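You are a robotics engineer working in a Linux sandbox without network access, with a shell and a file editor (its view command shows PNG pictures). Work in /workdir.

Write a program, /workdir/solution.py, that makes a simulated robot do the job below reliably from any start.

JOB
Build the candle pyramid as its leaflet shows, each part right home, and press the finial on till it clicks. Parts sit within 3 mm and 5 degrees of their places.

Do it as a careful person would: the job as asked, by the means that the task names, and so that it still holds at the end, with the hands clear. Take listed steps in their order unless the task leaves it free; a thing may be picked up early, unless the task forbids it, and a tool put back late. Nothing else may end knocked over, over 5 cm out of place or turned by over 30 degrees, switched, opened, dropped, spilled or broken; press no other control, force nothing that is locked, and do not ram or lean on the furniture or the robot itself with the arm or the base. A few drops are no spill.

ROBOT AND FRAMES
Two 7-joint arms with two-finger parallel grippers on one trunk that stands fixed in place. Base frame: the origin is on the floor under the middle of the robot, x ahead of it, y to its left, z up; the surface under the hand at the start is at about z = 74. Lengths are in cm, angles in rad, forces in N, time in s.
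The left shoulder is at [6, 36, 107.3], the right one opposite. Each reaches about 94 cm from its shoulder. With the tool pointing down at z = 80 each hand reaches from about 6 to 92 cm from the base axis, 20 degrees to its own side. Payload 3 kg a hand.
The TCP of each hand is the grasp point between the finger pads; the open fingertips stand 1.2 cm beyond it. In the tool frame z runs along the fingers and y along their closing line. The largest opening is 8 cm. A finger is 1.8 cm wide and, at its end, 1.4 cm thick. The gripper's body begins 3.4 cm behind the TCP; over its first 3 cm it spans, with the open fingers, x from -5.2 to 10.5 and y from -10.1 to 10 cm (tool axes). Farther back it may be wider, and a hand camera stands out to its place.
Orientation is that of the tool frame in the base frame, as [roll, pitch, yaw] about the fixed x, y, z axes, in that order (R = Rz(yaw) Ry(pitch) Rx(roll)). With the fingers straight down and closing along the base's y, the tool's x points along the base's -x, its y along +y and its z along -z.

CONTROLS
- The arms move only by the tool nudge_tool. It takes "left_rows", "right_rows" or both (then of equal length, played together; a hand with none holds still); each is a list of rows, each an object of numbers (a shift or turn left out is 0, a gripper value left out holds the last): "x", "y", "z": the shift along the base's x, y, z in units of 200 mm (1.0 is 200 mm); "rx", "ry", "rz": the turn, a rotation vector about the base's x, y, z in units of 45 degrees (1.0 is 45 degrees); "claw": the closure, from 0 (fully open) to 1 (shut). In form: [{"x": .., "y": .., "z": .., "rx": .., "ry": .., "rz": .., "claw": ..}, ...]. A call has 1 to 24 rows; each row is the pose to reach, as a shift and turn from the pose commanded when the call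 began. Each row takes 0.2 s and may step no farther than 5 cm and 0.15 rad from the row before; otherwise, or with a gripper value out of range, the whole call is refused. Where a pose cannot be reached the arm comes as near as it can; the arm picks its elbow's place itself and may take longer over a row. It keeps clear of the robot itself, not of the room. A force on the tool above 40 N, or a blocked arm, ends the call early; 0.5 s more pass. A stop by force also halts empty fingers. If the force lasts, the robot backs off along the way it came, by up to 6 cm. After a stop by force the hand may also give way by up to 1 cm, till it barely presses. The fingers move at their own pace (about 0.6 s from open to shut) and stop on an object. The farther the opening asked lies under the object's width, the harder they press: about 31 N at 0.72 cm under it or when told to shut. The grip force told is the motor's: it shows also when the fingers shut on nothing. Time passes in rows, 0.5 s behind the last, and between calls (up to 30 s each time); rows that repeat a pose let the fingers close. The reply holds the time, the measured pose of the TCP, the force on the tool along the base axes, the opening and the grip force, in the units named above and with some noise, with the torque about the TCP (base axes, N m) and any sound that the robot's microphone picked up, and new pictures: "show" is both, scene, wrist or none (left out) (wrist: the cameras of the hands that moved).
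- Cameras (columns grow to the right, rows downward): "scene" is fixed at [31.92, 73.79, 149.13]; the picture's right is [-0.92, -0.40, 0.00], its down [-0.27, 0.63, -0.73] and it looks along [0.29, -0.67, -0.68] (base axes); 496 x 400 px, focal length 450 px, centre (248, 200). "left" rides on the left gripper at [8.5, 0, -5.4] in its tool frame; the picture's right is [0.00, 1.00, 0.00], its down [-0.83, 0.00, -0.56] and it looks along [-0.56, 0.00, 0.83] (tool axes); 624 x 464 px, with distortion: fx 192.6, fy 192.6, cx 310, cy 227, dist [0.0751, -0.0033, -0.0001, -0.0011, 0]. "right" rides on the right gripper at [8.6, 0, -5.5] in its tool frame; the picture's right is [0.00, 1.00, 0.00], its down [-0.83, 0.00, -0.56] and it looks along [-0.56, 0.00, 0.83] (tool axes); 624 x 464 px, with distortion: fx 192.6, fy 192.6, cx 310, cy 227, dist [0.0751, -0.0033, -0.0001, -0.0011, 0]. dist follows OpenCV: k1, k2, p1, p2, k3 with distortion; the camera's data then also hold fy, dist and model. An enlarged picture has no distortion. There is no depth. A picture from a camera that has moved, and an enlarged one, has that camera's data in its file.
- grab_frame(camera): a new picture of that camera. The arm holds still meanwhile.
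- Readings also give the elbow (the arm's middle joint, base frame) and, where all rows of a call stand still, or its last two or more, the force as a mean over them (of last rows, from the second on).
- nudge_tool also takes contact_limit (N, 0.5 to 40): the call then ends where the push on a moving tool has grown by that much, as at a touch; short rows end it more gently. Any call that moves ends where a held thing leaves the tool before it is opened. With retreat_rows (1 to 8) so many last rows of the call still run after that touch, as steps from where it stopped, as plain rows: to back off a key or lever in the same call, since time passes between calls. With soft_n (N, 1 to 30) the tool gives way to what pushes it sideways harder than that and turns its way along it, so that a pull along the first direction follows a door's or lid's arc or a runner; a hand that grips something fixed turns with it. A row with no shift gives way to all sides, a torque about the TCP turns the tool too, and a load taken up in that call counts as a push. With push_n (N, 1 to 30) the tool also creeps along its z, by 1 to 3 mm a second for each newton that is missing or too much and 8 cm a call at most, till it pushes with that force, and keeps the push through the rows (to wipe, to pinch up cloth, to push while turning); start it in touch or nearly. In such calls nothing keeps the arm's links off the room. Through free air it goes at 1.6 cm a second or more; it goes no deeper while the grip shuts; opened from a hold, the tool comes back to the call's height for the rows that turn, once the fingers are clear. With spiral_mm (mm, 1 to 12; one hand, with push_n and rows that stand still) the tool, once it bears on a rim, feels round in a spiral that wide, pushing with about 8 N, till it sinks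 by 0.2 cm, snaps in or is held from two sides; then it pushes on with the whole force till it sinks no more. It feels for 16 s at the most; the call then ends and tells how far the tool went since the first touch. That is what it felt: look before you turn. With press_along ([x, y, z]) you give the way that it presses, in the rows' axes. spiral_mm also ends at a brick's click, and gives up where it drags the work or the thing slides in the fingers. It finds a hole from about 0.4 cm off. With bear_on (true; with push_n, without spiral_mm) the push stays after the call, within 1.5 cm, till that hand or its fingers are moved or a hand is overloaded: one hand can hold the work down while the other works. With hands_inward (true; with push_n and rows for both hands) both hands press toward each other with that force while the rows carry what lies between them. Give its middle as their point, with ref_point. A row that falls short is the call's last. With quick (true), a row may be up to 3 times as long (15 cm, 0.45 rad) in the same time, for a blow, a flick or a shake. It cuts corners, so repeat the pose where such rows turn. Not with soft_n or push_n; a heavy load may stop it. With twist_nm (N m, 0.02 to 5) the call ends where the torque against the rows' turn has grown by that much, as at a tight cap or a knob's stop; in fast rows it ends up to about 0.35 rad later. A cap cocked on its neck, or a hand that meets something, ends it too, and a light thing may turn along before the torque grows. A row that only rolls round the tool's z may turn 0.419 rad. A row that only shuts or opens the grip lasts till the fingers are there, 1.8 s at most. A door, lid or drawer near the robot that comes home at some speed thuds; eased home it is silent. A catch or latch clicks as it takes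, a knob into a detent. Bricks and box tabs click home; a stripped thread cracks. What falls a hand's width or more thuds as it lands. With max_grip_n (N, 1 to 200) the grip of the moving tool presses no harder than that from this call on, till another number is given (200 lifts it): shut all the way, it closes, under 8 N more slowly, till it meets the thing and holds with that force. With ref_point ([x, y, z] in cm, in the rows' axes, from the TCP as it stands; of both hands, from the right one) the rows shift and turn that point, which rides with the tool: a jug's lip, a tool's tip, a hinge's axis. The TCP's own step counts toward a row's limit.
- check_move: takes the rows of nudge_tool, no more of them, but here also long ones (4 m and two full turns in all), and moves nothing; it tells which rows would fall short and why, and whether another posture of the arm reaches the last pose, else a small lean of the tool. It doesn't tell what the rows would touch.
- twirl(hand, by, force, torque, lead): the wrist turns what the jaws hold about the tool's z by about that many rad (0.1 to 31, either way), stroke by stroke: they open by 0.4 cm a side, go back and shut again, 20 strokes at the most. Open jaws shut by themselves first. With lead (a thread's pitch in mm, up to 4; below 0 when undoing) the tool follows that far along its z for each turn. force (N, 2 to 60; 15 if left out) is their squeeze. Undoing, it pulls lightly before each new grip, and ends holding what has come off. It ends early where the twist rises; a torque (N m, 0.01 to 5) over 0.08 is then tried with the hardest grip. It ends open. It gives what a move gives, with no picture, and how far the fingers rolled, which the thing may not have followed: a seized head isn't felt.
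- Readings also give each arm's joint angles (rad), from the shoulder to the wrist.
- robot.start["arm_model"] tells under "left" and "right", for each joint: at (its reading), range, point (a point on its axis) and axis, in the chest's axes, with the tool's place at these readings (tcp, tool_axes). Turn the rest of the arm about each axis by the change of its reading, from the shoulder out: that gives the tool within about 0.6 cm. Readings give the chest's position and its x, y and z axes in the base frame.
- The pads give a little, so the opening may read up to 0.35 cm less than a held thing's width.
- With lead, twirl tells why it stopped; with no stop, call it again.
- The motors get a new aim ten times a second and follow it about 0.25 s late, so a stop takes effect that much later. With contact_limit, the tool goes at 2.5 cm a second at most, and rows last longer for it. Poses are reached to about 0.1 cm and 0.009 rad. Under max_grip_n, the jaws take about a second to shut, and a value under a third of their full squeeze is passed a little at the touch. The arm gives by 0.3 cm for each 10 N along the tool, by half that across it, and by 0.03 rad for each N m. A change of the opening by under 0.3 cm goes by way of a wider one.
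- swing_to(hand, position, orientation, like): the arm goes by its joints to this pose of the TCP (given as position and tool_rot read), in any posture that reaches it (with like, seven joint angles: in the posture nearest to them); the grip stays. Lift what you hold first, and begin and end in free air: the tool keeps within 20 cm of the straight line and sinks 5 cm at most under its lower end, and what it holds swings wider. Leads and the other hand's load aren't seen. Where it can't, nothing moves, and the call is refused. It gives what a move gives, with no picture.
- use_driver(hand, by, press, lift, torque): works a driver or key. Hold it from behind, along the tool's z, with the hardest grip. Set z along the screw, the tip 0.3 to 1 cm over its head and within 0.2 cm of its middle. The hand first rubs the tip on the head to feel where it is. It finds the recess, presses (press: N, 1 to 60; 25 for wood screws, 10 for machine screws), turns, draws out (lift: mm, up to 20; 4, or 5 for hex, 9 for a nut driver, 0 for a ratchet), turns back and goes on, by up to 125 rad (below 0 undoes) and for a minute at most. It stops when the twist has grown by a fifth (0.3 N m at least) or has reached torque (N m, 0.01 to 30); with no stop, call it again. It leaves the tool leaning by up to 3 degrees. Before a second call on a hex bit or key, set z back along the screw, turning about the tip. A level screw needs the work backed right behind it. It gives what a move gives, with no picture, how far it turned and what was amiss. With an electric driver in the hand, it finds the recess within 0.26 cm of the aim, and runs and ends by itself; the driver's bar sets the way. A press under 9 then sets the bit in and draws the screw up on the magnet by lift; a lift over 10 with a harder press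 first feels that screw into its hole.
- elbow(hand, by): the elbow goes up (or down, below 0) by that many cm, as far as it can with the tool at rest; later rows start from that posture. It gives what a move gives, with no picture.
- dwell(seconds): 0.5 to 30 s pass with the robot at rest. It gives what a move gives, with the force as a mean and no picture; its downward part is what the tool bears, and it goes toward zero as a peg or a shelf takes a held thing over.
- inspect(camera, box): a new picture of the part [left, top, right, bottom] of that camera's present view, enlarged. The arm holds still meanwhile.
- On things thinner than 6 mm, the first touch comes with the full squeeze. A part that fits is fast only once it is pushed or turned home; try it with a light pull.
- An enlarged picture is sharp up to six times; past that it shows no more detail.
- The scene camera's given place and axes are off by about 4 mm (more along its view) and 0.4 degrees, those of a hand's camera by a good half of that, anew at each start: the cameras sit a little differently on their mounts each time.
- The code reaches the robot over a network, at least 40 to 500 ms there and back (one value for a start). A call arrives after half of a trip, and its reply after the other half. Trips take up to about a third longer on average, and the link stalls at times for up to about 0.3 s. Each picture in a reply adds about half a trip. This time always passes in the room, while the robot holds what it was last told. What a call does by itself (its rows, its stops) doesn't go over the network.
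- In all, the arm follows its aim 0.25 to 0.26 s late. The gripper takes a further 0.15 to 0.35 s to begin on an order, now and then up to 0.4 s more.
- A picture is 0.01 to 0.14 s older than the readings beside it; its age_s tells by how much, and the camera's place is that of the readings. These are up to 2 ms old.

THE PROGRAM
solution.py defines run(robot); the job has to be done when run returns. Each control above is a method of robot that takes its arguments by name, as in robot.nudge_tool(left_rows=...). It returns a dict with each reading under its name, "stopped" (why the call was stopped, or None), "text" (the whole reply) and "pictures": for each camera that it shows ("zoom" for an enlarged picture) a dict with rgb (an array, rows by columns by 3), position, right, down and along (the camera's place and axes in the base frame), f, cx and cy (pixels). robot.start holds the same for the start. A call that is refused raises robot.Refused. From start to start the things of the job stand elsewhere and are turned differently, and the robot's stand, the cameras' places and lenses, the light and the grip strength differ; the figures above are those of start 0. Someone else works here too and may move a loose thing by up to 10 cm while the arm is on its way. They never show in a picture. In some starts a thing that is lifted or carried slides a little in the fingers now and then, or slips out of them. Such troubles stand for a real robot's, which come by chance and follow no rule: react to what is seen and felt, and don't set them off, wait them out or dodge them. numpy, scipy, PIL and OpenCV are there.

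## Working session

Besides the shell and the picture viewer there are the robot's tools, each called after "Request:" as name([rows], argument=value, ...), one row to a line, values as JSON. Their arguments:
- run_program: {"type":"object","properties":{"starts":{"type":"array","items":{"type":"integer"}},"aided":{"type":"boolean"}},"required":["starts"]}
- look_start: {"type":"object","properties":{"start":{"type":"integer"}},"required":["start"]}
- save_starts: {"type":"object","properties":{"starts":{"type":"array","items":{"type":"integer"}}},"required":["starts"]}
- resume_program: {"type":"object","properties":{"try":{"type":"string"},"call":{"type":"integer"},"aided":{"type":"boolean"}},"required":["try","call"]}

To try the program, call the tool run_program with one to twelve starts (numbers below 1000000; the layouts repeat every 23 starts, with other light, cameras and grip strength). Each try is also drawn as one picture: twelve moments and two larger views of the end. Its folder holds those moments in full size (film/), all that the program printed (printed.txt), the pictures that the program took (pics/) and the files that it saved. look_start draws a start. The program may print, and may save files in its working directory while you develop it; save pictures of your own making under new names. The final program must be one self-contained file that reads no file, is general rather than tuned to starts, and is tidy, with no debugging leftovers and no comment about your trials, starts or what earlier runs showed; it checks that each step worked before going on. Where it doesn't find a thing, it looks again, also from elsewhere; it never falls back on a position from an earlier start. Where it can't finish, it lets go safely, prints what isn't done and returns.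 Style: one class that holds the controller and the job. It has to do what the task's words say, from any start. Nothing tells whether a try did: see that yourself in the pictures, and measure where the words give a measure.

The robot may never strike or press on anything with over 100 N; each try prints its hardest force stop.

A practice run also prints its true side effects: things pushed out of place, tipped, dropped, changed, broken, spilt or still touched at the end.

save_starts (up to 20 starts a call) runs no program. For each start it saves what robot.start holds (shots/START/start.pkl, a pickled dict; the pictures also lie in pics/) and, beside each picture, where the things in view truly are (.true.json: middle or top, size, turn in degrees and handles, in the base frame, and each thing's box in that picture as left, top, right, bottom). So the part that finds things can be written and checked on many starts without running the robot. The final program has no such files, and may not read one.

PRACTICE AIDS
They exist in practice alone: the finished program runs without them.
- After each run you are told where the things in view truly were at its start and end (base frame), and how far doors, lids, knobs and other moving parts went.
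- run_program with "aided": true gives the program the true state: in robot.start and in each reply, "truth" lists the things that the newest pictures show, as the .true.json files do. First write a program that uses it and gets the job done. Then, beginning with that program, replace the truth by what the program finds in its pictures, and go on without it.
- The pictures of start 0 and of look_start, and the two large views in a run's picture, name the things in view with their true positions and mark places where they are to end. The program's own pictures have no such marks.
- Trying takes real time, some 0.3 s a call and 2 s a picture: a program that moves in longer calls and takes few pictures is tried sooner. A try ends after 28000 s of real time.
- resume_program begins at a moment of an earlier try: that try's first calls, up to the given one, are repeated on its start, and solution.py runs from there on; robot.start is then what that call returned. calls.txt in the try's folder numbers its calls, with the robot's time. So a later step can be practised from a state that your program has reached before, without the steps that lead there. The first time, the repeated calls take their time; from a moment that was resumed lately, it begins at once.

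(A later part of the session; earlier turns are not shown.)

```bash
cd /workdir && cat src/25_maps.py src/30_edges.py src/40_search.py
```

```text
# ---------------------------------------------------------------- height maps of the table
TABLE_HEIGHT = 74.0
MAP_ORIGIN, MAP_CELL, MAP_SHAPE = np.array([20.0, -75.0]), 0.25, (400, 640)
MAP_SPOTS = (MAP_ORIGIN + MAP_CELL * np.moveaxis(np.indices(MAP_SHAPE), 0, -1)).astype(np.float32)


def cells_of(points):
    return tuple(np.clip((points[..., k] - MAP_ORIGIN[k]) / MAP_CELL + 0.5, 0, MAP_SHAPE[k] - 1).astype(np.int32)
                 for k in (0, 1))


def height_at(heights, points):
    return heights[cells_of(points)]


def disc(radius):
    span = np.arange(-int(radius / MAP_CELL + 0.5), int(radius / MAP_CELL + 0.5) + 1) * MAP_CELL
    return np.uint8(np.hypot(span, span[:, None]) <= radius + MAP_CELL / 2)


def height_map(bodies, ground, ceiling=np.inf):
    """The top of the bodies over each cell, leaving out the solids that reach above the ceiling."""
    heights = np.full(MAP_SHAPE, -np.inf, np.float32)
    for shape, place in bodies:
        for solid in shape.solids:
            points = moved(place, np.vstack([solid.faces[:, 0], solid.edges[:, 0]]))
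            if points[:, 2].max() < ceiling:
                np.maximum.at(heights, cells_of(points), points[:, 2])
    return np.maximum(cv2.morphologyEx(np.maximum(heights, 0), cv2.MORPH_CLOSE, np.ones((5, 5))), ground)


# ---------------------------------------------------------------- fitting a shape to pictures
def pixels_of(view, points):
    """Image coordinates and depths of points in a view."""
    local = (points - view.place[:3, 3]) @ view.place[:3, :3]
    depth = np.maximum(local[..., 2], 0.5)
    return view.f * local[..., :2] / depth[..., None] + view.centre, depth


def in_picture(view, pixels, border=2):
    return np.all((pixels >= border) & (pixels <= np.array(view.image.shape[1::-1]) - 1 - border), -1)


def sampled(image, pixels):
    flat = pixels.reshape(-1, pixels.shape[-2], 2).astype(np.float32)
    values = cv2.remap(image, flat, None, cv2.INTER_LINEAR, borderMode=cv2.BORDER_REPLICATE)
    return values.reshape(pixels.shape[:-1] + image.shape[2:])


def edge_matches(view, shape, place, index, reach):
    """The strongest picture edges within reach (cm) across each of the shape's edge samples."""
    points = moved(place, shape.edges[index, 0])
    pixels, depth = pixels_of(view, points)
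    along = pixels_of(view, points + 0.01 * shape.edges[index, 1] @ place[:3, :3].T)[0] - pixels
    good = in_picture(view, pixels, 4) & (length(along) * depth / view.f > 0.0025)
    if good.sum() < 6:
        return None
    points, pixels, along, cell = points[good], pixels[good], unit(along[good]), depth[good] / view.f
    across = along[:, ::-1] * [-1, 1]
    stride = max(1.0, reach / np.median(cell) / 24)
    count = int(reach / np.median(cell) / stride) + 4
    offsets = np.arange(-count, count + 1) * stride
    line = pixels[:, None] + offsets[:, None] * across[:, None]
    tones = np.mean([sampled(view.image, line + k * 1.5 * along[:, None]) for k in (-1, 0, 1)], 0)
    slope = length(tones[:, 2:] - tones[:, :-2])
    before, peak, after = slope[:, :-2], slope[:, 1:-1], slope[:, 2:]
    strength = peak / (tones[:, 2:-2].mean(-1) + 40) * ((peak > before) & (peak >= after))
    found = offsets[2:-2] + stride * 0.5 * (before - after) / np.minimum(before + after - 2 * peak, -1e-6)
    best = np.argsort(-strength, 1)[:, :5]
    strength, found = np.take_along_axis(strength, best, 1), np.take_along_axis(found, best, 1)
    normals = np.c_[across, -((pixels - view.centre) * across).sum(1) / view.f] @ view.place[:3, :3].T
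    return Record(points=points, normals=normals, offsets=found * cell[:, None], cell=cell, index=index[good],
                  weights=strength ** 2 / (strength ** 2 + 0.09 ** 2))


def nearest_edges(matches, expected, spread):
    """Soft choice of each sample's edge around the expected offset, as (offset, weight)."""
    spread = np.maximum(spread, 0.7 * matches.cell)
    likely = matches.weights * np.exp(-0.5 * ((matches.offsets - expected[:, None]) / spread[:, None]) ** 2)
    sharp = likely ** 2
    offset = (sharp * matches.offsets).sum(1) / np.maximum(sharp.sum(1), 1e-12)
    return offset, likely.max(1) ** 2 / (likely.max(1) + 0.1) / (spread / 0.02) ** 2


def joined(records):
    return Record(**{key: np.concatenate([vars(r)[key] for r in records]) for key in vars(records[0])})


def pose_rates(matches, origin):
    """How each sample moves across its edge when the shape shifts, or turns about the origin."""
    return np.c_[matches.normals, np.cross(matches.points - origin, matches.normals)]


def solve_matches(matches, rates, stiffness, drift, first, last):
    """The step that best lays the samples on their edges, held back by a prior."""
    step = np.zeros(rates.shape[1])
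    for spread in np.geomspace(first, last, 6):
        offset, weight = nearest_edges(matches, rates @ step, spread)
        weighted = rates.T * weight / 0.06 ** 2
        firmness = weighted @ rates + stiffness
        step = np.linalg.solve(firmness, weighted @ offset - stiffness @ drift)
    return step, firmness


def fit_shape(shape, start, views, others, reach, spreads, about=None):
    """Refines a pose on the views' edges. spreads: how far it may shift along and turn about the axes of a
    pose, by default those of the base frame through its middle."""
    first = middle = pose(moved(start, shape.middle)) if about is None else about
    basis, centring = np.kron(np.eye(2), first[:3, :3]), inverse(start) @ first
    stiffness = basis @ np.diag(1 / np.square(spreads)) @ basis.T
    place, fine = start, False
    for attempt in itertools.count():
        if attempt == 0 or fine:
            shown = [outline_points(shape, place, v.place[:3, 3], [*others, *v.hands]) for v in views]
        found = [edge_matches(v, shape, place, index, reach) for v, index in zip(views, shown)]
        if not any(found):
            return Record(place=start, quality=0.0, qualities=[0.0] * len(views), doubt=np.inf)
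        matches = joined([m for m in found if m])
        rates = pose_rates(matches, middle[:3, 3])
        drift = np.r_[middle[:3, 3] - first[:3, 3], turn_of(middle @ inverse(first))]
        step, firmness = solve_matches(matches, rates, stiffness, drift, reach / 2, max(reach / 6, 0.015))
        origin, middle = middle[:3, 3], shifted(middle, step[:3], step[3:])
        place = middle @ inverse(centring)
        if fine:
            break
        fine, reach = reach < 0.2, reach / 1.8

    def quality(m):
        miss = np.abs(m.offsets - (pose_rates(m, origin) @ step)[:, None])
        return (m.weights * np.exp(-0.5 * (miss / np.maximum(0.035, 0.9 * m.cell[:, None])) ** 2)).max(1).mean()

    return Record(place=place, quality=quality(matches), qualities=[quality(m) if m else 0.0 for m in found],
                  doubt=np.sqrt(np.linalg.eigvalsh(np.linalg.inv(firmness)[:3, :3]).max()), found=found)


def calibrate(arms, views, base):
    """Finds from the base's edges how the cameras sit on the hands and how the arms lie to each other; updates
    the arms and the views, and returns the base's pose."""
    stiffness = np.diag(1 / np.square([2, 2, .2, .003, .003, .1, *[.25, .25, .5, .005, .005, .005] * 2, .06, .06, .06]))
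    total = np.r_[np.zeros(6), np.ravel([(a.correction[:3, 3], turn_of(a.correction)) for a in arms]), arms[1].shift]
    for reach in 1, .7, .5, .3, .2, .12, .1:
        found, rates = [], []
        for view in views:
            eye, k = view.place[:3, 3], view.arm is arms[1]
            matches = edge_matches(view, BASE.shape, base, outline_points(BASE.shape, base, eye, view.hands), reach)
            if matches:
                camera = -pose_rates(matches, eye) @ np.kron(np.eye(2), view.place[:3, :3])
                rates.append(np.c_[pose_rates(matches, base[:3, 3]), camera * (1 - k), camera * k, -matches.normals * k])
                found.append(matches)
        step, _ = solve_matches(joined(found), np.vstack(rates), stiffness, total, reach / 2, max(reach / 6, 0.015))
        total, base = total + step, shifted(base, step[:3], step[3:6])
        arms[0].correction, arms[1].correction = (pose(*values) for values in total[6:18].reshape(2, 2, 3))
        arms[1].shift = total[18:]
        for view in views:
            view.place = shifted(view.given @ view.arm.correction, view.arm.shift)
    for arm in arms:
        own = [view for view in views if view.arm is arm]
        rates = np.vstack([np.c_[view.reading[:3, :3], np.eye(3)] for view in own] + [0.1 * np.eye(6)[3:]])
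        offsets = np.ravel([view.given[:3, 3] - view.reading[:3, 3] for view in own] + [np.zeros(3)])
        arm.bias = np.linalg.lstsq(rates, offsets, rcond=None)[0][3:]
    return base


# ---------------------------------------------------------------- finding a thing in pictures
# Each material's log tones against those of the table top: three means, then three spreads.
TONES = np.array([[.31, -.11, .25, .05, .07, .35], [.44, -.31, -.05, .05, .06, .35], [.47, -.07, -.50, .08, .06, .35],
                  [.69, -.33, -.35, .08, .07, .35], [1.1, .00, -.85, .20, .08, .35], [-.32, -.30, -.45, .10, .08, .35],
                  [.50, -.85, -.25, .09, .22, .50], [.26, .03, .05, .04, .04, .35], [.17, .15, .00, .04, .04, .30],
                  [.00, .00, -.05, .04, .04, .30], [.22, .06, .40, .04, .04, .25]])
TONE_LOW, TONE_CELL, TONE_BINS = np.array([-.6, -1.4, -2.2]), np.array([.032, .032, .22]), (64, 58, 16)
HEADINGS = 8


def affinity_table():
    """For each material and colour code, how well the colour suits it compared with the best material."""
    tones = TONE_LOW + TONE_CELL * (np.indices(TONE_BINS).reshape(3, -1).T + 0.5)
    density = np.array([(1 + np.square((tones - t[:3]) / t[3:]).sum(1) / 5) ** -4 for t in TONES])
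    return np.sqrt(density / np.maximum(density.max(0), 0.03)).astype(np.float32)


AFFINITY = affinity_table()


def log_tones(rgb):
    """Red and blue against green, and green itself, as logarithms."""
    red, green, blue = np.moveaxis(np.log(np.asarray(rgb, np.float32) + 6), -1, 0)
    return np.stack([red - green, blue - green, green], -1)


def table_tone(views):
    """The tone of the green table top, as the commonest greenish one."""
    tones = np.concatenate([log_tones(v.image[::4, ::4]).reshape(-1, 3) for v in views])
    tone = np.median(tones[np.argsort(tones[:, 0])[:len(tones) // 6]], 0)
    for _ in range(3):
        tone = np.median(tones[length(tones[:, :2] - tone[:2]) < 0.08], 0)
    return tone


def colour_codes(view):
    if view.codes is None:
        cells = ((log_tones(view.image) - view.arm.tone - TONE_LOW) / TONE_CELL).astype(np.int32)
        view.codes = np.ravel_multi_index(tuple(np.moveaxis(cells, -1, 0)), TONE_BINS, 'clip').astype(np.uint16)
    return view.codes


def ridge_maps(view):
    """For each heading of an edge's normal, the distance to the nearest such edge in quarter pixels."""
    if view.ridges is None:
        tones = np.log(np.float32(view.image) + 25)
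        gx, gy = (cv2.Sobel(tones, cv2.CV_32F, dx, 1 - dx) / 8 for dx in (1, 0))
        xx, xy, yy = (gx * gx).sum(-1), (gx * gy).sum(-1), (gy * gy).sum(-1)
        angle, slope = 0.5 * np.arctan2(2 * xy, xx - yy), 4000 * np.sqrt(xx + yy)
        ridges = cv2.Canny(np.int16(slope * np.cos(angle)), np.int16(slope * np.sin(angle)), 90, 170, L2gradient=True)
        masks = [(ridges == 0) | (np.abs(wrapped(angle - k * np.pi / HEADINGS, np.pi)) > 0.34) for k in range(HEADINGS)]
        view.ridges = np.uint8([np.minimum(4 * cv2.distanceTransform(np.uint8(m), cv2.DIST_L2, 3), 255) for m in masks])
    return view.ridges


def painted(view, bodies):
    """An image in which each pixel has a bit set for each material of the bodies that lies in its line of sight."""
    layers = {}
    for shape, place in bodies:
        for solid in shape.solids:
            pixels, depth = pixels_of(view, moved(place, solid.corners))
            if np.sum(depth > 1) > 2:
                hull = cv2.convexHull(np.int32(np.clip(pixels[depth > 1], -3000, 3000)))
                layer = layers.setdefault(solid.material, np.zeros(view.image.shape[:2], np.uint8))
                cv2.fillConvexPoly(layer, hull, 1)
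    return sum((np.uint16(cv2.dilate(layer, np.ones((3, 3)))) << material for material, layer in layers.items()),
               np.zeros(view.image.shape[:2], np.uint16))


def mark_known(views, bodies):
    """Notes in the views which pixels the known bodies claim, and which are clear of the hands."""
    for view in views:
        view.claimed = painted(view, [*bodies, *view.hands])
        view.clear = view.claimed >> STEEL == 0
        view.clear[[0, -1]] = view.clear[:, [0, -1]] = False


def few(count, most):
    return np.random.default_rng(0).permutation(count)[:most]


def read_pixels(view, local):
    """Row, column and whether it is seen, for points in the camera's axes."""
    pixels = view.f * local[..., :2] / np.maximum(local[..., 2:], 0.5) + view.centre + 0.5
    column, row = (np.clip(pixels[..., k], 0, view.image.shape[1 - k] - 1).astype(np.int32) for k in (0, 1))
    return row, column, view.clear[row, column]


def colour_evidence(view, material, row, column):
    """A colour that a known thing accounts for counts for less."""
    return AFFINITY[material, colour_codes(view)[row, column]] * (1 - 0.5 * (view.claimed[row, column] >> material & 1))


def likeness(shape, poses, views, blur=None, samples=40):
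    """How well the views show the shape at each pose: by its colours and, given a blur (cm), its edges too."""
    index = few(len(shape.faces), samples)
    faces, materials = shape.faces[index].astype(np.float32), shape.materials[index]
    index = few(len(shape.edges), 700)
    edges, crease = shape.edges[index].astype(np.float32), shape.crease[index]
    sums = np.zeros((4, len(poses)))
    for view in views:
        local = (inverse(view.place) @ poses).astype(np.float32)
        middle = local[:, :3, :3] @ shape.middle + local[:, :3, 3]
        near = np.flatnonzero(in_picture(view, view.f * middle[:, :2] / np.maximum(middle[:, 2:], 0.5) + view.centre,
                                         -0.5 * view.f * shape.radius / np.maximum(middle[:, 2:], 5)))
        turns, shifts = local[near, :3, :3].transpose(0, 2, 1), local[near, :3, 3]
        eyes = -np.einsum('nij,nj->ni', turns, shifts)

        def facing(samples, k):
            return eyes @ samples[:, k].T - (samples[:, 0] * samples[:, k]).sum(1)

        row, column, seen = read_pixels(view, faces[:, 0] @ turns + shifts[:, None])
        weight = seen * np.maximum(facing(faces, 1), 0) / length(eyes)[:, None]
        sums[:2, near] += (weight * colour_evidence(view, materials, row, column)).sum(1), weight.sum(1)
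        if blur:
            a, b = facing(edges, 2) > 0, facing(edges, 3) > 0
            n, k = np.nonzero(np.where(a & b, crease != 0, (a ^ b) & (crease >= 0)))
            points, along = (edges[k, :2] @ turns[n]).transpose(1, 0, 2)
            points = points + shifts[n]
            along = along[:, :2] * points[:, 2:] - points[:, :2] * along[:, 2:]
            way = np.rint(np.arctan2(along[:, 0], -along[:, 1]) * HEADINGS / np.pi).astype(int) % HEADINGS
            row, column, seen = read_pixels(view, points)
            miss = ridge_maps(view)[way, row, column] * points[:, 2] / (4 * view.f * blur)
            weight = seen * np.where(a & b, 0.4, 1.0)[n, k]
            sums[2:, near] += np.bincount(n, weight / (1 + miss ** 2), len(near)), np.bincount(n, weight, len(near))
    colour = sums[0] / (sums[1] + samples / 25)
    return colour * (sums[2] / (sums[3] + 8) if blur else 1)


def settled(shape, poses, floor):
    """The poses, each raised or lowered till the shape rests on the floor map."""
    points = np.vstack([shape.hull[few(len(shape.hull), 90)], shape.edges[few(len(shape.edges), 40), 0]])
    points = points @ poses[:, :3, :3].transpose(0, 2, 1) + poses[:, None, :3, 3]
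    poses = poses.copy()
    poses[:, 2, 3] += (height_at(floor, points) - points[..., 2]).max(1)
    return poses


def jiggled(shape, poses, spread, spin_spread, count, random):
    """For each pose, itself and count - 1 others near it."""
    turns = random.normal(size=(len(poses), count, 3)) * spread / shape.radius
    turns[..., :2] *= random.random((len(poses), count, 1)) < 0.5
    own = random.normal(size=(len(poses), count, 1)) * spin_spread * UP
    shifts = random.normal(size=turns.shape) * spread * 0.7
    turns[:, 0] = own[:, 0] = shifts[:, 0] = 0
    result = np.repeat(poses, count, 0)
    middles = result[:, :3, :3] @ shape.middle + result[:, :3, 3] + shifts.reshape(-1, 3)
    outer, inner = (Rotation.from_rotvec(t.reshape(-1, 3)).as_matrix() for t in (turns, own))
    result[:, :3, :3] = outer @ result[:, :3, :3] @ inner
    result[:, :3, 3] = middles - result[:, :3, :3] @ shape.middle
    return result


def distinct(kind, poses, scores, count):
    """Indices of the best poses that differ in place or, for up to three at a place, in attitude."""
    marks, chosen = poses[:, :3, :3] @ kind.mark + poses[:, :3, 3], []
    axes = poses[:, :3, 2] if kind.period < 3 else poses[:, :3, :3].reshape(-1, 9) / 1.4
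    for i in np.argsort(-scores):
        close = [j for j in chosen if length(marks[i] - marks[j]) < 0.6 * kind.shape.radius]
        if len(close) < 3 and all(length(axes[i] - axes[j]) > 0.45 for j in close):
            chosen.append(i)
        if len(chosen) == count:
            break
    return chosen


def polished(kind, poses, views, spread, floor=None):
    """The poses after a random search near each, on the floor map if there is one; the best first."""
    random = np.random.default_rng(0)
    for spread in np.geomspace(spread, 0.12, 9):
        poses = jiggled(kind.shape, poses, spread, 0.6 * spread * kind.period * (kind.period < 3.2), 28, random)
        poses = poses if floor is None else settled(kind.shape, poses, floor)
        scores = likeness(kind.shape, poses, views, max(spread, 0.18), 70).reshape(-1, 28)
        poses = poses[28 * np.arange(len(scores)) + scores.argmax(1)]
    return [poses[i] for i in distinct(kind, poses, scores.max(1), len(poses))]


def guesses(kind, views, floor, area, count):
    """Likely poses of a kind of thing that rests on the floor map within the area's cells, best first."""
    shape, stride = kind.shape, max(2, int(kind.shape.radius / 2.5))
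    spots = MAP_ORIGIN + MAP_CELL * stride * np.argwhere(area[::stride, ::stride])
    seeds, scores = [], []
    for rest in kind.rests:
        period = kind.period if abs(rest[2, 2]) > 0.99 and kind.period < 4 else 2 * np.pi
        attitudes = np.array([spin(2 * np.pi * k / 20) @ rest for k in range(max(1, round(20 * period / 2 / np.pi)))])
        attitudes[:, :3, 3] = -attitudes[:, :3, :3] @ kind.mark
        marks = np.c_[spots, height_at(floor, spots) - moved(attitudes[0], shape.hull)[:, 2].min()]
        sums = np.zeros((2, len(marks)))
        for view in views:
            row, column, seen = read_pixels(view, moved(inverse(view.place), marks))
            sums += seen * colour_evidence(view, kind.material, row, column), seen
        likely = sums[0] / (sums[1] + 0.2)
        marks = marks[np.argsort(-likely)[:min(900, np.sum(likely > 0.3))]]
        poses = np.tile(attitudes, (len(marks), 1, 1, 1))
        poses[..., :3, 3] += marks[:, None]
        score = likeness(shape, poses.reshape(-1, 4, 4), views).reshape(poses.shape[:2])
        best = np.arange(len(marks))[:, None], np.argsort(-score, 1)[:, :2]
        seeds += list(poses[best].reshape(-1, 4, 4))
        scores += list(score[best].ravel())
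    if not seeds:
        return []
    poses = np.array(seeds)[np.argsort(scores)[-1500:]]
    spread = 0.25 + 0.07 * shape.radius
    poses = poses[distinct(kind, poses, likeness(shape, poses, views, spread), count)]
    return polished(kind, poses, views, 1.3 * spread, floor)[:count]


def colour_match(shape, place, views, others):
    """The share of the shape's visible faces that has the right colour."""
    index = few(len(shape.faces), 240)
    points, normals = moved(place, shape.faces[index, 0]), shape.faces[index, 1] @ place[:3, :3].T
    sums = np.array([0, 2.0])
    for view in views:
        eye = view.place[:3, 3]
        row, column, _ = read_pixels(view, moved(inverse(view.place), points))
        weight = np.maximum((unit(eye - points) * normals).sum(1), 0) * in_picture(view, pixels_of(view, points)[0])
        weight[weight > 0] *= ~hidden(points[weight > 0], eye, [(shape, place), *others, *view.hands])
        sums += weight @ AFFINITY[shape.materials[index], colour_codes(view)[row, column]], weight.sum()
    return sums[0] / sums[1]


def judged_fit(shape, start, views, others, spreads, about=None, reach=0.5):
    """A fit in the views that show the shape best, with a score from its edges and its colours."""
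    points = moved(start, shape.hull[few(len(shape.hull), 12)])
    worth = [np.mean(in_picture(v, pixels) * v.f / depth) for v in views for pixels, depth in [pixels_of(v, points)]]
    views = [views[k] for k in np.argsort(worth)[::-1][:5] if worth[k] > 0]
    fit = fit_shape(shape, start, views, others, reach, spreads, about)
    fit.score = fit.quality * colour_match(shape, fit.place, views, others)
    return fit


def shares(views, points, *materials):
    """For each material, the share of the views that show it at the points."""
    sums = np.zeros((len(materials) + 1, *points.shape[:-1]), np.float32)
    for view in views:
        row, column, seen = read_pixels(view, moved(np.float32(inverse(view.place)), points))
        codes = colour_codes(view)[row, column]
        sums += [seen * (AFFINITY[material, codes] > 0.7) for material in materials] + [seen]
    return sums[:-1] / np.maximum(sums[-1], 1)


def map_points(height):
    return np.dstack([MAP_SPOTS, np.full(MAP_SHAPE, height, np.float32)])


def patches(mask, radius, least):
    """The cells, as (column, row), of each patch of a mask that is that wide and has that many cells."""
    _, labels, stats, _ = cv2.connectedComponentsWithStats(cv2.morphologyEx(np.uint8(mask), cv2.MORPH_OPEN, disc(radius)))
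    return [cv2.findNonZero(np.uint8(labels == k)) for k in 1 + np.flatnonzero(stats[1:, cv2.CC_STAT_AREA] >= least)]


def table_cells(views, ground):
    """The cells within the outline of the green table top."""
    green = patches(shares(views, map_points(ground), TABLE)[0] > 0.45, 0.75, 500)
    if not green:
        raise RuntimeError('the table is not in sight')
    return cv2.fillConvexPoly(np.zeros(MAP_SHAPE, np.uint8), cv2.convexHull(np.vstack(green)), 1) > 0


def tray_guesses(kind, views, ground, table):
    """Poses of a tray on the patches of felt, the best first."""
    poses = []
    for cells in patches(table & (shares(views, map_points(ground + TRAY_TOP), FELT)[0] > 0.3), 0.5, 3000):
        corners = MAP_ORIGIN + MAP_CELL * cv2.boxPoints(cv2.minAreaRect(cells))[:, ::-1]
        for k in range(4):
            x, y = corners[k - 1] - corners[k], corners[k - 3] - corners[k]
            for along, across in (x, y), (y, x):
                middle = corners[k] + 16 * unit(along) + 12.5 * unit(across)
                poses += [pose((*middle, ground), (0, 0, np.arctan2(*way[::-1]))) for way in (along, -along)]
    if not poses:
        return []
    scores = likeness(kind.key, np.array(poses), views, samples=200) * likeness(kind.shape, np.array(poses), views, 0.5)
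    return [poses[k] for k in np.argsort(-scores)[:3]]


def clutter_map(views, ground, table):
    """The heights of the things on the table that nothing known accounts for, carved by the sight of bare table."""
    cells = np.argwhere(cv2.erode(np.uint8(table), disc(2))[::2, ::2]) * 2
    heights = np.full(MAP_SHAPE, ground, np.float32)
    for height in ground + np.arange(0.6, 12):
        points = np.c_[MAP_SPOTS[tuple(cells.T)], np.full(len(cells), height)]
        bare, strange = np.zeros((2, len(cells)), int)
        for view in views:
            row, column, seen = read_pixels(view, moved(inverse(view.place), points))
            plain = AFFINITY[[[TABLE], [FELT]], colour_codes(view)[row, column]].max(0) > 0.5
            bare += seen & plain
            strange += seen * ~plain * np.where(view.claimed[row, column] & ~np.uint16(1 << FELT), -1, 2)
        cells = cells[(bare == 0) & (strange > 0)]
        heights[tuple(cells.T)] = height + 0.7
    return cv2.morphologyEx(cv2.dilate(heights, np.ones((2, 2))), cv2.MORPH_OPEN, np.ones((5, 5)))
```

```bash
cd /workdir && cat src/50_arms.py src/60_plans.py src/80_builder.py src/82_survey.py
```

```text
# ---------------------------------------------------------------- the hands and the arms
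FINGER = make_shape(prism(STEEL, [(0, 1.2), (0, -.5), (.9, -2.2), (.9, -3.4), (2.5, -3.4), (2.5, -2.2), (1.5, -.5),
                                  (1.5, 1.2)], -.9, .9, ACROSS_X, .33))
PALM = make_shape(
    prism(STEEL, [(-1.8, -3.4), (-2.3, -10.5), (2.3, -10.5), (1.8, -3.4)], -10.3, 10.3, ACROSS_Y, .6),
    prism(STEEL, [(-1.8, -3.5), (-3.2, -9), (-3.2, -11.3), (3.2, -11.3), (3.2, -9), (1.8, -3.5)], -6, 6, ACROSS_Y, .6))
FITTINGS = make_shape(
    block(STEEL, (-5.2, -2), (-1.7, 1.7), (-8.2, -4.4), step=.6),
    prism(STEEL, [(2.5, -9), (2.5, -10.5), (8, -9.2), (11.1, -6.9), (9.2, -4.8), (7.3, -6.1)], -1.3, 1.3, ACROSS_Y, .6),
    prism(STEEL, circle(4.6, 16), -16, -11.2, step=.8), prism(STEEL, circle(5.5, 16), -26, -16, step=1.5),
    block(STEEL, (-2.5, 2.5), (3, 9.5), (-15.5, -11), step=1))
HAND_BALLS = np.array([(0, 0, -2), (0, -5, -7), (0, 5, -7), (6, 0, -7), (0, 0, -15), (0, 0, -23)], float)
BALL = 7.0          # radius of the balls that stand for a hand and its arm
FULL_OPENING = 8.0
CAMERA, CAMERA_PITCH = np.array([8.5, 0, -5.4]), 0.98    # its place on the hand, and its dip with the fingers down


def skin(shape, spacing):
    """Points about that far apart on a shape's surface, those on its creases first."""
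    points = np.vstack([shape.edges[shape.crease > 0, 0], shape.faces[:, 0]])
    return points[np.unique(np.floor(points / spacing), axis=0, return_index=True)[1]].astype(np.float32)


FINGER_SKIN = np.vstack([FINGER.hull, skin(FINGER, 0.6)])
BODY_SKIN = np.vstack([PALM.hull, FITTINGS.hull, skin(PALM, 1.2), skin(FITTINGS, 1.2)])


def finger_places(opening):
    return [spin(angle) @ pose((0, opening / 2, 0)) for angle in (0, np.pi)]


def finger_skin(opening):
    return np.vstack([moved(place, FINGER_SKIN) for place in finger_places(opening)])


def hand_bodies(tool, opening):
    return [(FINGER, tool @ place) for place in finger_places(opening - 0.1)] + [(PALM, tool), (FITTINGS, tool)]


def pointing(position, yaw=0.0, tilt=0.0):
    """A tool pose with the fingers down, tilted ahead (camera low) and then turned about the vertical."""
    return pose(position, (0, 0, yaw)) @ pose(turn=(0, np.pi - tilt, 0))


def frame(position, axes):
    place = pose(position)
    place[:3, :3] = Rotation.from_matrix(np.transpose(axes)).as_matrix()
    return place


def tool_pose(name, reply):
    return pose(reply[f'{name}_position'], Rotation.from_euler('xyz', reply[f'{name}_tool_rot']).as_rotvec())


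def camera_pose(picture):
    return frame(picture['position'], [picture[axis] for axis in ('right', 'down', 'along')])


def make_arm(name, start):
    """An arm's kinematic model in the base frame and its camera, yet to be calibrated."""
    model, chest = start['arm_model'][name], frame(start['chest position'], start['chest axes'])
    axes, (low, high) = unit(model['axis']) @ chest[:3, :3].T, np.transpose(model['range'])
    picture = start['pictures'][name]
    lens = Record(f=picture['f'], centre=np.array([picture['cx'], picture['cy']]), dist=picture['dist'],
                  size=np.array(np.shape(picture['rgb'])[1::-1]),
                  mount=inverse(tool_pose(name, start)) @ camera_pose(picture))
    return Record(name=name, side=1 if name == 'left' else -1, at=np.array(model['at']), axes=axes,
                  points=moved(chest, np.array(model['point'])), crosses=np.cross(np.eye(3), axes[:, None]),
                  home=chest @ frame(model['tcp'], model['tool_axes']),
                  low=np.maximum(low + 0.08, [-9, -9, -9, 0.3, -2.3, 0.2, -9]),
                  high=np.minimum(high - 0.08, [9, 9, 9, 9, 2.3, 9, 9]),
                  lens=lens, correction=np.eye(4), shift=np.zeros(3), bias=np.zeros(3), tone=None, load=None, grip=None)


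def arm_chain(arm, joints):
    """The tool's poses, and each joint's points and axes, for rows of joint angles."""
    turn, shift = np.tile(np.eye(3), (len(joints), 1, 1)), 0
    points, axes = np.empty((2, len(joints), 7, 3))
    for k, angle in enumerate((joints - arm.at).T[..., None, None]):
        points[:, k], axes[:, k] = turn @ arm.points[k] + shift, turn @ arm.axes[k]
        cross = arm.crosses[k]
        turn = turn @ (np.eye(3) + np.sin(angle) * cross + (1 - np.cos(angle)) * (cross @ cross))
        shift = points[:, k] - turn @ arm.points[k]
    tools = np.tile(np.eye(4), (len(joints), 1, 1))
    tools[:, :3, :3], tools[:, :3, 3] = turn, shift
    return tools @ arm.home, points, axes


def arm_balls(arm, joints):
    """Centres of the balls that cover the forearm and the wrist."""
    _, points, axes = arm_chain(arm, joints)
    elbow, wrist, across = points[:, 3], points[:, 5], axes[:, 5]
    return np.stack([wrist + 4 * across, wrist - 4 * across,
                     *[wrist + share * (elbow - wrist) for share in (0.25, 0.5, 0.75, 1)]], 1)


def spread_over(tools, points):
    """Points given in the tool frame, for each of the tool poses."""
    return points @ tools[:, :3, :3].transpose(0, 2, 1) + tools[:, None, :3, 3]


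def solve_arm(arm, targets):
    """Joint angles with the elbow up for each tool pose, and their strain (infinite where out of reach)."""
    joints = np.tile(arm.at * [1, 1, 0, 1, 0, 1, 1], (len(targets), 1))
    middle, ease = (arm.low + arm.high) / 2, np.array([1, 1, .6, 1, 1, 1, 3])
    for attempt in range(16):
        tools, points, axes = arm_chain(arm, joints)
        twist = np.cross(tools[:, :3, :3], targets[:, :3, :3], axis=1).sum(2)
        error = np.c_[(targets[:, :3, 3] - tools[:, :3, 3]) / 40, twist / 2]
        if attempt == 0:
            match = (tools[:, :3, :2] * targets[:, :3, :2]).sum((1, 2))
            joints[:, 6] += np.arctan2((twist * axes[:, 6]).sum(1), match)
            continue
        rates = np.concatenate([np.cross(axes, tools[:, None, :3, 3] - points) / 40, axes], 2)
        pull = -joints * [0, 0, .15, 0, .1, 0, 0] * (attempt < 12)
        eased = rates * ease[:, None]
        wanted = error - np.einsum('njk,nj->nk', rates, pull)
        step = pull + (eased @ np.linalg.solve(rates.transpose(0, 2, 1) @ eased + 0.004 * np.eye(6),
                                               wanted[..., None]))[..., 0]
        joints += step / np.maximum(1, np.abs(step).max(1, keepdims=True) / 0.5)
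        joints[:, :6] = np.clip(joints[:, :6], arm.low[:6], arm.high[:6])
    joints[:, 6] = middle[6] + wrapped(joints[:, 6] - middle[6])
    margin = np.minimum(joints - arm.low, arm.high - joints)
    crossed = np.maximum(0, -arm.side * points[:, 5, 1] - 8)
    strain = np.square(np.maximum(0, 1 - margin / 0.4)).sum(1) + 0.2 * joints[:, 4] ** 2 + (crossed / 14) ** 2
    return joints, np.where((length(error) < 0.004) & (margin.min(1) >= 0) & (crossed < 28), strain, np.inf)


# ---------------------------------------------------------------- the leaflet's steps, grips and routes
LEANS = np.radians([0, 12, 22, 30, 38, 46, 55, 65, 77, 90, -12, -22, -30, -38, -46, -55, -65, -77, -90])
PAD_SPOTS = [((0, 0, .35), 0), ((0, 0, .75), .4), ((.4, 0, .8), 3), ((-.4, 0, .8), 3)]    # with the cost of each
ROUND = [(spin(k * np.pi / 12), 0) for k in range(24)]
ENDS = [(np.eye(4), 0), (spin(np.pi), 0)]
FLIPPED = [(pose((0, 0, 13.69), (0, np.pi, 0)) @ turn, 0) for turn, _ in ROUND]
ROLLED = [(pose((0, 0, .575), (angle, 0, 0)) @ pose((0, 0, -.575)), 12 * angle ** 2)
          for angle in np.radians([0, 8, -8, 16, -16, 22, -22])]


def make_step(kind, carrier, seats, depth, holds, opening, aspects=ROUND, lean=0.0):
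    """Adds to a kind of part: its seats on its carrier and how deep it sinks in there; its holds as (x, z, width),
    the best first; the jaws' opening for it; the motions that leave it alike to the jaws, each with a cost; and
    the best lean of the tool."""
    vars(kind).update(carrier=carrier, seats=seats, depth=depth, holds=holds, opening=opening, lean=lean, grips=None,
                      aspects=np.array([a for a, _ in aspects]), aspect_costs=np.array([c for _, c in aspects]))
    return kind


STEPS = [
    make_step(TURNTABLE, BASE, [pose((0, 0, BASE_TOP + .19))], 2.8, [(0, 13.55, 1.2), (0, 11, 1.2), (0, 8, 1.2)], 3.2),
    make_step(TREE, TURNTABLE, PEGS[:1], 1.12, [(0, 1.58, 2.98), (0, 2.88, 2.39)], 4.4, lean=.52),
    make_step(TOADSTOOL, TURNTABLE, PEGS[1:2], 1.12, [(0, 3.25, 2.89), (0, 1.1, 2.2)], 4.4, lean=.52),
    make_step(ACORN, TURNTABLE, PEGS[2:], 1.12, [(0, 2.5, 2.76), (0, 3.7, 2.46)], 4.3, lean=.52),
    make_step(CANDLE, BASE, [pose(cup) @ pose((0, 0, .2)) for cup in CUPS], 1.4, [(0, 4.4, 1.39), (0, 3.6, 1.39)], 3),
    make_step(PILLAR, BASE, [pose((x, 0, BASE_TOP - 1.34)) for x in (-7.8, 7.8)], 1.34,
              [(0, 11.5, 1.77), (0, 7.5, 1.79)], 3.4, ROUND + FLIPPED),
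    make_step(BAR, BASE, [pose((0, 0, BASE_TOP + 11.01))], 3.3, [(4, .69, 2.4), (5, .69, 2.4)], 4, ENDS),
    make_step(HUB, TURNTABLE, [pose((0, 0, SHAFT_TOP))], 2.9, [(0, .9, 5.79)], 7.4),
    make_step(VANE, HUB, SOCKETS, 1.29, [(1.75, .575, 1.16)], 2.9, ROLLED),
    make_step(FINIAL, HUB, [pose((0, 0, HUB_TOP))], 1.1, [(0, 2.1, 2.2), (0, 1.7, 2.2)], 3.7)]


def is_round(kind):
    """Whether the part may sit on its seat turned any way about its axis."""
    return len(kind.aspects) >= len(ROUND)


def grips_of(kind):
    """The tool's poses in the part's frame at which only the pads touch it, the best first."""
    if kind.grips is None:
        points, kind.grips = skin(kind.shape, 0.3), []
        for (rank, (x, z, width)), yaw, lean, (spot, cost) in itertools.product(
                enumerate(kind.holds), (0,) if is_round(kind) else (0, np.pi), LEANS, PAD_SPOTS):
            tool = pointing((x, 0, z), yaw, lean) @ inverse(pose(spot))
            local = moved(inverse(tool), points)
            if (all(shape_distance(FINGER, moved(inverse(p), local)).min() > -0.1 for p in finger_places(width))
                    and all(shape_distance(shape, local).min() > 0.25 for shape in (PALM, FITTINGS))):
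                kind.grips.append(Record(tool=tool, width=width, cost=cost + 0.8 * rank + 1.5 * abs(lean - kind.lean)))
        kind.grips.sort(key=lambda grip: grip.cost)
    return kind.grips


def make_room(heights):
    """The heights that fingers and palm keep above at three grades of ease, and those for travel and the arm."""
    def widened(radius, margin):
        return cv2.dilate(heights, disc(radius)) + margin

    travel = widened(3, 2.5)
    return Record(fingers=[widened(.25, 0), widened(.5, .12), widened(1, .15)], travel=travel,
                  body=[widened(.75, .3), widened(1.25, .6), widened(2.25, 1)],
                  arm=cv2.dilate(travel, np.ones((21, 21))) + BALL - 2.5)


def headroom(heights, points):
    return (points[..., 2] - height_at(heights, points)).min(-1)


def ease_of(maps, tools, points):
    """How many of the maps the points keep above, for each tool pose."""
    grades = np.zeros(len(tools), int)
    for first in range(0, len(tools), 200):
        spread = spread_over(tools[first:first + 200].astype(np.float32), points)
        cells = cells_of(spread)
        grades[first:first + 200] = sum((spread[..., 2] > heights[cells]).all(1) for heights in maps)
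    return grades


def reach_costs(arms, room, tools, opening):
    """For each arm, the cost of coming down on each of the tool poses from above, and its joint angles there."""
    shape, tools = tools.shape[:-2], tools.reshape(-1, 4, 4)
    costs, joints = np.full((len(arms), len(tools)), np.inf), np.zeros((len(arms), len(tools), 7), np.float32)
    index = np.flatnonzero((tools[:, 2, 2] < 0.1) & (np.abs(tools[:, 2, 1]) < 0.55))
    ease = ease_of(room.fingers, tools[index], np.float32(finger_skin(opening)))
    index, ease = index[ease > 0], ease[ease > 0]
    ease = np.minimum(ease, ease_of(room.body, tools[index], BODY_SKIN))
    index, ease = index[ease > 0], ease[ease > 0]
    for k, arm in enumerate(arms if len(index) else ()):
        joints[k, index], strain = solve_arm(arm, tools[index])
        free = headroom(room.arm, arm_balls(arm, joints[k, index])) > 0
        costs[k, index] = np.where(free, strain + np.array([0, 5, 1.2, 0])[ease], np.inf)
    return costs.reshape(len(arms), *shape), joints.reshape(len(arms), *shape, 7)


def all_balls(arm, tools, joints):
    """Centres of the balls that cover the hand and the arm, for each tool pose."""
    return np.concatenate([spread_over(tools, HAND_BALLS), arm_balls(arm, joints)], 1)


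def ball_gaps(balls, others):
    """For each set of balls, its gap to the other balls."""
    return length(balls[:, :, None] - others.reshape(-1, 3)).min((1, 2)) - 2 * BALL


def routes(arm, target, points, room, low):
    """Ways from the tool's pose to above the target, straight and bowed, that keep its points over the things."""
    start, share = arm.tool, np.linspace(0, 1, 30)
    ends = solve_arm(arm, np.array([start, target]))[0]
    ends[0, 6] = arm.joints[6] + wrapped(ends[0, 6] - arm.joints[6])
    tools = arm_chain(arm, ends[0] + share[:, None] * (ends[1] - ends[0]))[0]
    errors = turn_of(np.array([start @ inverse(tools[0]), target @ inverse(tools[-1])]))
    tools[:, :3, :3] = Rotation.from_rotvec(np.c_[1 - share, share] @ errors).as_matrix() @ tools[:, :3, :3]
    way = target[:3, 3] - start[:3, 3]
    for bow in (0, .2, -.2, .4, -.4, .6, -.6):
        path = tools.copy()
        path[:, :3, 3] = start[:3, 3] + np.outer(share, way) + np.outer(np.sin(np.pi * share), bow * np.cross(UP, way))
        if low:
            path[:-1, 2, 3] = min(start[2, 3], target[2, 3])
        needed = path[:, 2, 3] - np.minimum(headroom(room.travel, spread_over(path, points)) - 2 * (not low), 0)
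        needed[1:-1] = np.max([needed[:-2], needed[1:-1], needed[2:]], 0)
        path[:, 2, 3] = np.minimum(np.maximum.accumulate(needed), np.maximum.accumulate(needed[::-1])[::-1])
        yield path


def paced(path, pace):
    """Poses along a path, each at most the pace (cm) and an eighth of a radian from the one before."""
    spans = np.maximum(length(np.diff(path[:, :3, 3], axis=0)) / pace, turn_between(path[1:], path[:-1]) / 0.125)
    times = np.r_[0, np.cumsum(spans + 1e-6)]
    steps = np.linspace(0, times[-1], int(times[-1]) + 2)[1:]
    poses = np.tile(np.eye(4), (len(steps), 1, 1))
    poses[:, :3, :3] = Slerp(times, Rotation.from_matrix(path[:, :3, :3]))(steps).as_matrix()
    poses[:, :3, 3] = np.transpose([np.interp(steps, times, path[:, k, 3]) for k in range(3)])
    return poses


def viewpoints(point, distances, elevations):
    """Tool poses from which the hand's camera sees the point clear of the fingers."""
    tools = []
    for distance, elevation, azimuth, (dip, swerve) in itertools.product(
            distances, np.radians(elevations), np.arange(16) * np.pi / 8, [(.2, 0), (.5, 0), (.25, .5), (.25, -.5)]):
        tool = pointing(point + distance * polar(np.cos(elevation), azimuth, np.sin(elevation)),
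                        azimuth + np.pi + swerve, CAMERA_PITCH + dip - elevation)
        tools.append(tool @ pose(-CAMERA))
    return np.array(tools)


# ---------------------------------------------------------------- the controller and the job
# How far a fit may shift (cm) and turn (rad) a thing.
FLAT, LOOSE = (1, 1, .05, .003, .003, .1), (.5, .5, .2, .1, .1, .2)
FOUND = 0.3     # the least score of a fit that counts


class Builder:
    """Moves the arms, keeps track of the things on the table and builds the pyramid."""

    def __init__(self, robot):
        self.robot = robot
        self.arms = [make_arm(name, robot.start) for name in ('left', 'right')]
        self.things, self.surveys = [], 0
        self.ground, self.table = TABLE_HEIGHT, np.ones(MAP_SHAPE, bool)
        self.clutter = np.full(MAP_SHAPE, TABLE_HEIGHT + 20, np.float32)
        self.read(robot.start)

    # ------------------------------------------------------------ what is known
    def other(self, arm):
        return self.arms[arm is self.arms[0]]

    def all_of(self, *kinds):
        return [thing for thing in self.things if any(thing.kind is kind for kind in kinds)]

    def bodies(self, *without):
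        return [(thing.kind.shape, thing.place) for thing in self.things if not any(thing is w for w in without)]

    def heights(self, *without):
        """The height map of all that isn't held."""
        return np.maximum(self.clutter, height_map(self.bodies(*without, *[a.load for a in self.arms]), self.ground))

    def room(self, *without):
        return make_room(self.heights(*without))

    # ------------------------------------------------------------ moving
    def read(self, reply):
        for arm in self.arms:
            arm.reading = tool_pose(arm.name, reply)
            arm.tool = shifted(arm.reading, arm.bias + arm.shift)
            arm.joints, arm.opening = np.array(reply[f'{arm.name}_joint angles']), reply[f'{arm.name}_width']
            if arm.load:
                arm.load.place = arm.tool @ inverse(arm.grip.tool)
        return reply

    def nudge(self, arm, poses, opening=None, **options):
        """One call that leads the tool through the poses."""
        shifts, turns = (poses[:, :3, 3] - arm.tool[:3, 3]) / 20, turn_of(poses @ inverse(arm.tool)) / (np.pi / 4)
        claw = {} if opening is None else {'claw': 1 - opening / FULL_OPENING}
        rows = [dict(zip(('x', 'y', 'z', 'rx', 'ry', 'rz'), row), **claw) for row in np.c_[shifts, turns].tolist()]
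        reply = self.read(self.robot.nudge_tool(**{f'{arm.name}_rows': rows}, **options))
        if arm.load and arm.opening < 0.5 * arm.grip.width:
            thing, arm.load = arm.load, None
            self.things = [t for t in self.things if t is not thing]
            raise RuntimeError(f'the {thing.kind.name} slipped out of the fingers')
        return reply

    def follow(self, arm, poses, opening=None, **options):
        """Leads the tool through any number of poses; tells whether a touch that was asked for ended the move."""
        while len(poses):
            poses = np.concatenate([paced(np.array([arm.tool, poses[0]]), 4.5), poses[1:]])
            rows, poses = poses[:24], poses[24:]
            if self.nudge(arm, rows, opening, **options)['stopped']:
                if 'contact_limit' in options:
                    return True
                raise RuntimeError(f'the {arm.name} arm was stopped on its way')
            if length(arm.tool[:3, 3] - rows[-1, :3, 3]) > 2.5 or turn_between(arm.tool, rows[-1]) > 0.25:
                raise RuntimeError(f'the {arm.name} arm fell short of its aim')
        return False

    def move(self, arm, target, pace, opening=None, **options):
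        return self.follow(arm, paced(np.array([arm.tool, target]), pace), opening, **options)

    def balls(self, arm):
        return all_balls(arm, arm.tool[None], arm.joints[None])

    def travel(self, arm, target, opening=None, ask_way=True):
        """Takes the tool over the things to the target, or to as near above it as leaves room all round."""
        room, other = self.room(), self.other(arm)
        points = np.vstack([finger_skin(max(arm.opening, opening or 0)), BODY_SKIN])
        if arm.load:
            points = np.vstack([points, moved(inverse(arm.grip.tool), skin(arm.load.kind.shape, 0.8))])
        ways = []
        for path in routes(arm, target, points, room, low=bool(arm.load)):
            joints, strain = solve_arm(arm, path)
            balls = all_balls(arm, path, joints)
            gaps = ball_gaps(balls, self.balls(other))
            blocked = gaps.min() < min(1.5, gaps[0] - 0.5)
            cost = length(np.diff(path[:, :3, 3], axis=0)).sum() / 15 + np.minimum(strain, 30).mean() + 4 * blocked
            cost += np.sum(headroom(room.arm, balls[:, len(HAND_BALLS):]) < 0)
            if arm.load:
                spots = path[:, :3, 3]
                cost += np.mean(spots[:, 2]) / 3 + 8 * np.mean(~height_at(self.table, spots))
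                cost += 8 * np.mean(length(spots[:, :2] - self.all_of(BASE)[0].place[:2, 3]) < 13)
            ways.append(Record(cost=cost, path=path, blocked=blocked, joints=joints[-1]))
        way = min(ways, key=lambda w: w.cost)
        if way.blocked and ask_way:
            self.park(other)
            return self.travel(arm, target, opening, False)
        self.follow(arm, paced(np.concatenate([[arm.tool], way.path]), 2.6 if arm.load else 3.5), opening)
        if abs(arm.joints[2] - way.joints[2]) > 0.9:
            self.read(self.robot.elbow(hand=arm.name, by=30))

    def park(self, arm):
        self.travel(arm, pointing((46, 42 * arm.side, self.ground + 32)), ask_way=False)

    # ------------------------------------------------------------ looking
    def snap(self, arm, point, radius):
        """An enlarged picture of the ball round the point from the arm's camera."""
        lens = arm.lens
        local = moved(inverse(arm.tool @ lens.mount), point)
        depth = max(local[2], 1)
        rays = np.clip(local[:2] / depth + np.outer([-1, 1], lens.size / lens.size[1] * radius / depth), -1.6, 1.6)
        squares = np.square(rays.mean(0)).sum()
        corners = lens.centre + lens.f * rays * (1 + lens.dist[0] * squares + lens.dist[1] * squares ** 2)
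        half = np.maximum(np.ptp(corners, axis=0), lens.size / 6) / 2
        box = np.clip(corners.mean(0), 20, lens.size - 20) + np.outer([-1, 1], half)
        reply = self.robot.inspect(camera=arm.name, box=np.clip(box, 0, lens.size).astype(int).ravel().tolist())
        picture = reply['pictures']['zoom']
        view = Record(arm=arm, reading=arm.reading, given=camera_pose(picture), f=picture['f'], codes=None, ridges=None,
                      centre=np.array([picture['cx'], picture['cy']]),
                      image=cv2.GaussianBlur(np.uint8(picture['rgb']), (0, 0), 0.8),
                      hands=[body for a in self.arms for body in hand_bodies(a.tool, a.opening)])
        view.place = shifted(view.given @ arm.correction, arm.shift)
        return view

    def overview(self):
        """Pictures of the whole table from above; each survey takes them from other places."""
        views, swerve = [], (0, -0.9, 0.9)[self.surveys % 3]
        self.surveys += 1
        for arm in self.arms:
            for x, y in (54, 16), (80, 14), (78, 42), (54, 46):
                spot = np.array([x + 3 * swerve, y * arm.side - 4 * swerve, self.ground])
                self.travel(arm, pointing(spot + 33 * UP, swerve * arm.side), None if arm.load else FULL_OPENING)
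                views.append(self.snap(arm, spot + 3 * UP, 22))
        return views

    def take_post(self, arm, point, eyes, keep_off, sights=np.zeros((0, 3)), bodies=()):
        """Brings the arm's camera to where it sees the point across the other eyes' lines of sight, with little
        of the sights hidden by the bodies, and stays clear of the balls; tells whether there is such a place."""
        room, points = self.room(), np.vstack([finger_skin(FULL_OPENING), BODY_SKIN])
        tools = np.concatenate([[arm.tool], viewpoints(point, (25, 34), (20, 34, 50))])
        joints, costs = solve_arm(arm, tools)
        balls, cameras = all_balls(arm, tools, joints), tools @ arm.lens.mount
        gaps, lines = ball_gaps(balls, keep_off), point - cameras[:, :3, 3]
        rays = np.einsum('ni,nij->nj', unit(lines), cameras[:, :3, :3])
        costs += 3 * ((unit(lines) @ unit(point - np.array(eyes)).T) ** 4).sum(1) + length(lines) / 15
        costs += 3 * np.square(np.maximum(0, 1 - gaps / 14)) + 0.25 * np.abs(joints - arm.joints).max(1)
        costs[1:] += 0.7
        costs[(gaps < 3) | (rays[:, 2] < 0.72) | (rays[:, 1] > 0.1) | (rays[:, 1] < -0.55)
              | (headroom(room.travel, spread_over(tools, points)) < 0)
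              | (headroom(room.arm, balls[:, len(HAND_BALLS):]) < 0)] = np.inf
        best, least = None, np.inf
        for k in np.argsort(costs)[:40]:
            if costs[k] < least:
                cost = costs[k] + 5 * hidden(sights, cameras[k, :3, 3], bodies).sum() / max(len(sights), 1)
                best, least = (k, cost) if cost < least else (best, least)
        if best:
            self.travel(arm, tools[best], FULL_OPENING)
        return best is not None

    # ------------------------------------------------------------ surveying the table
    def floor(self, ceiling=3.3):
        """The height map of the low things on which others may rest."""
        low = [(t.kind.shape, t.place) for t in self.all_of(BASE, CANDLE_TRAY, VANE_TRAY, TURNTABLE)]
        return cv2.erode(height_map(low, self.ground, self.ground + ceiling), disc(0.3))

    def adopt(self, kind, starts, views):
        """Takes the starts that fit the views well as things of that kind, as many as are missing."""
        spreads = FLAT if kind.shape.radius > 10.5 else LOOSE
        fits = [judged_fit(kind.shape, start, views, self.bodies(), spreads, reach=0.4 + 0.03 * kind.shape.radius)
                for start in starts]
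        for fit in sorted(fits, key=lambda f: -f.score):
            points = moved(fit.place, kind.shape.faces[few(len(kind.shape.faces), 60), 0])
            shared = max([np.mean(shape_distance(shape, moved(inverse(place), points)) < 0.35)
                          for shape, place in self.bodies() if shape is kind.shape or shape.radius < 10], default=0)
            if fit.score > FOUND and shared < 0.4 and self.missing(kind):
                self.things.append(Record(kind=kind, place=fit.place, seat=None))

    def missing(self, kind):
        return kind.count - len(self.all_of(kind))

    def search(self, kind, views, area):
        """Looks for the missing things of a kind: in their rack first, then all over the area."""
        self.adopt(kind, [tray.place @ slot for tray in self.all_of(kind.tray) for slot in kind.slots], views)
        if self.missing(kind):
            mark_known(views, self.bodies())
            count = self.missing(kind)
            if kind.material == FELT:
                starts = tray_guesses(kind, views, self.ground, self.table)
            else:
                starts = guesses(kind, views, self.floor(), area, 9 + 3 * count)[:2 + 2 * count]
            self.adopt(kind, starts, views)

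    def take_stock(self, views):
        """Finds the things that are missing in the views, and maps whatever else lies on the table."""
        for kind in VANE_TRAY, CANDLE_TRAY, LEAFLET, TURNTABLE:
            if self.missing(kind):
                self.search(kind, views, self.table)
        mark_known(views, self.bodies())
        heaps = cv2.morphologyEx(np.uint8(clutter_map(views, self.ground, self.table) > self.ground), cv2.MORPH_OPEN,
                                 disc(4.5))
        area = cv2.dilate(np.uint8(self.table), np.ones((41, 41))) > heaps
        for kind in CANDLE, PILLAR, BAR, VANE, HUB, TREE, TOADSTOOL, ACORN, FINIAL:
            if self.missing(kind):
                self.search(kind, views, area)
        mark_known(views, self.bodies())
        self.clutter = clutter_map(views, self.ground, self.table)
```

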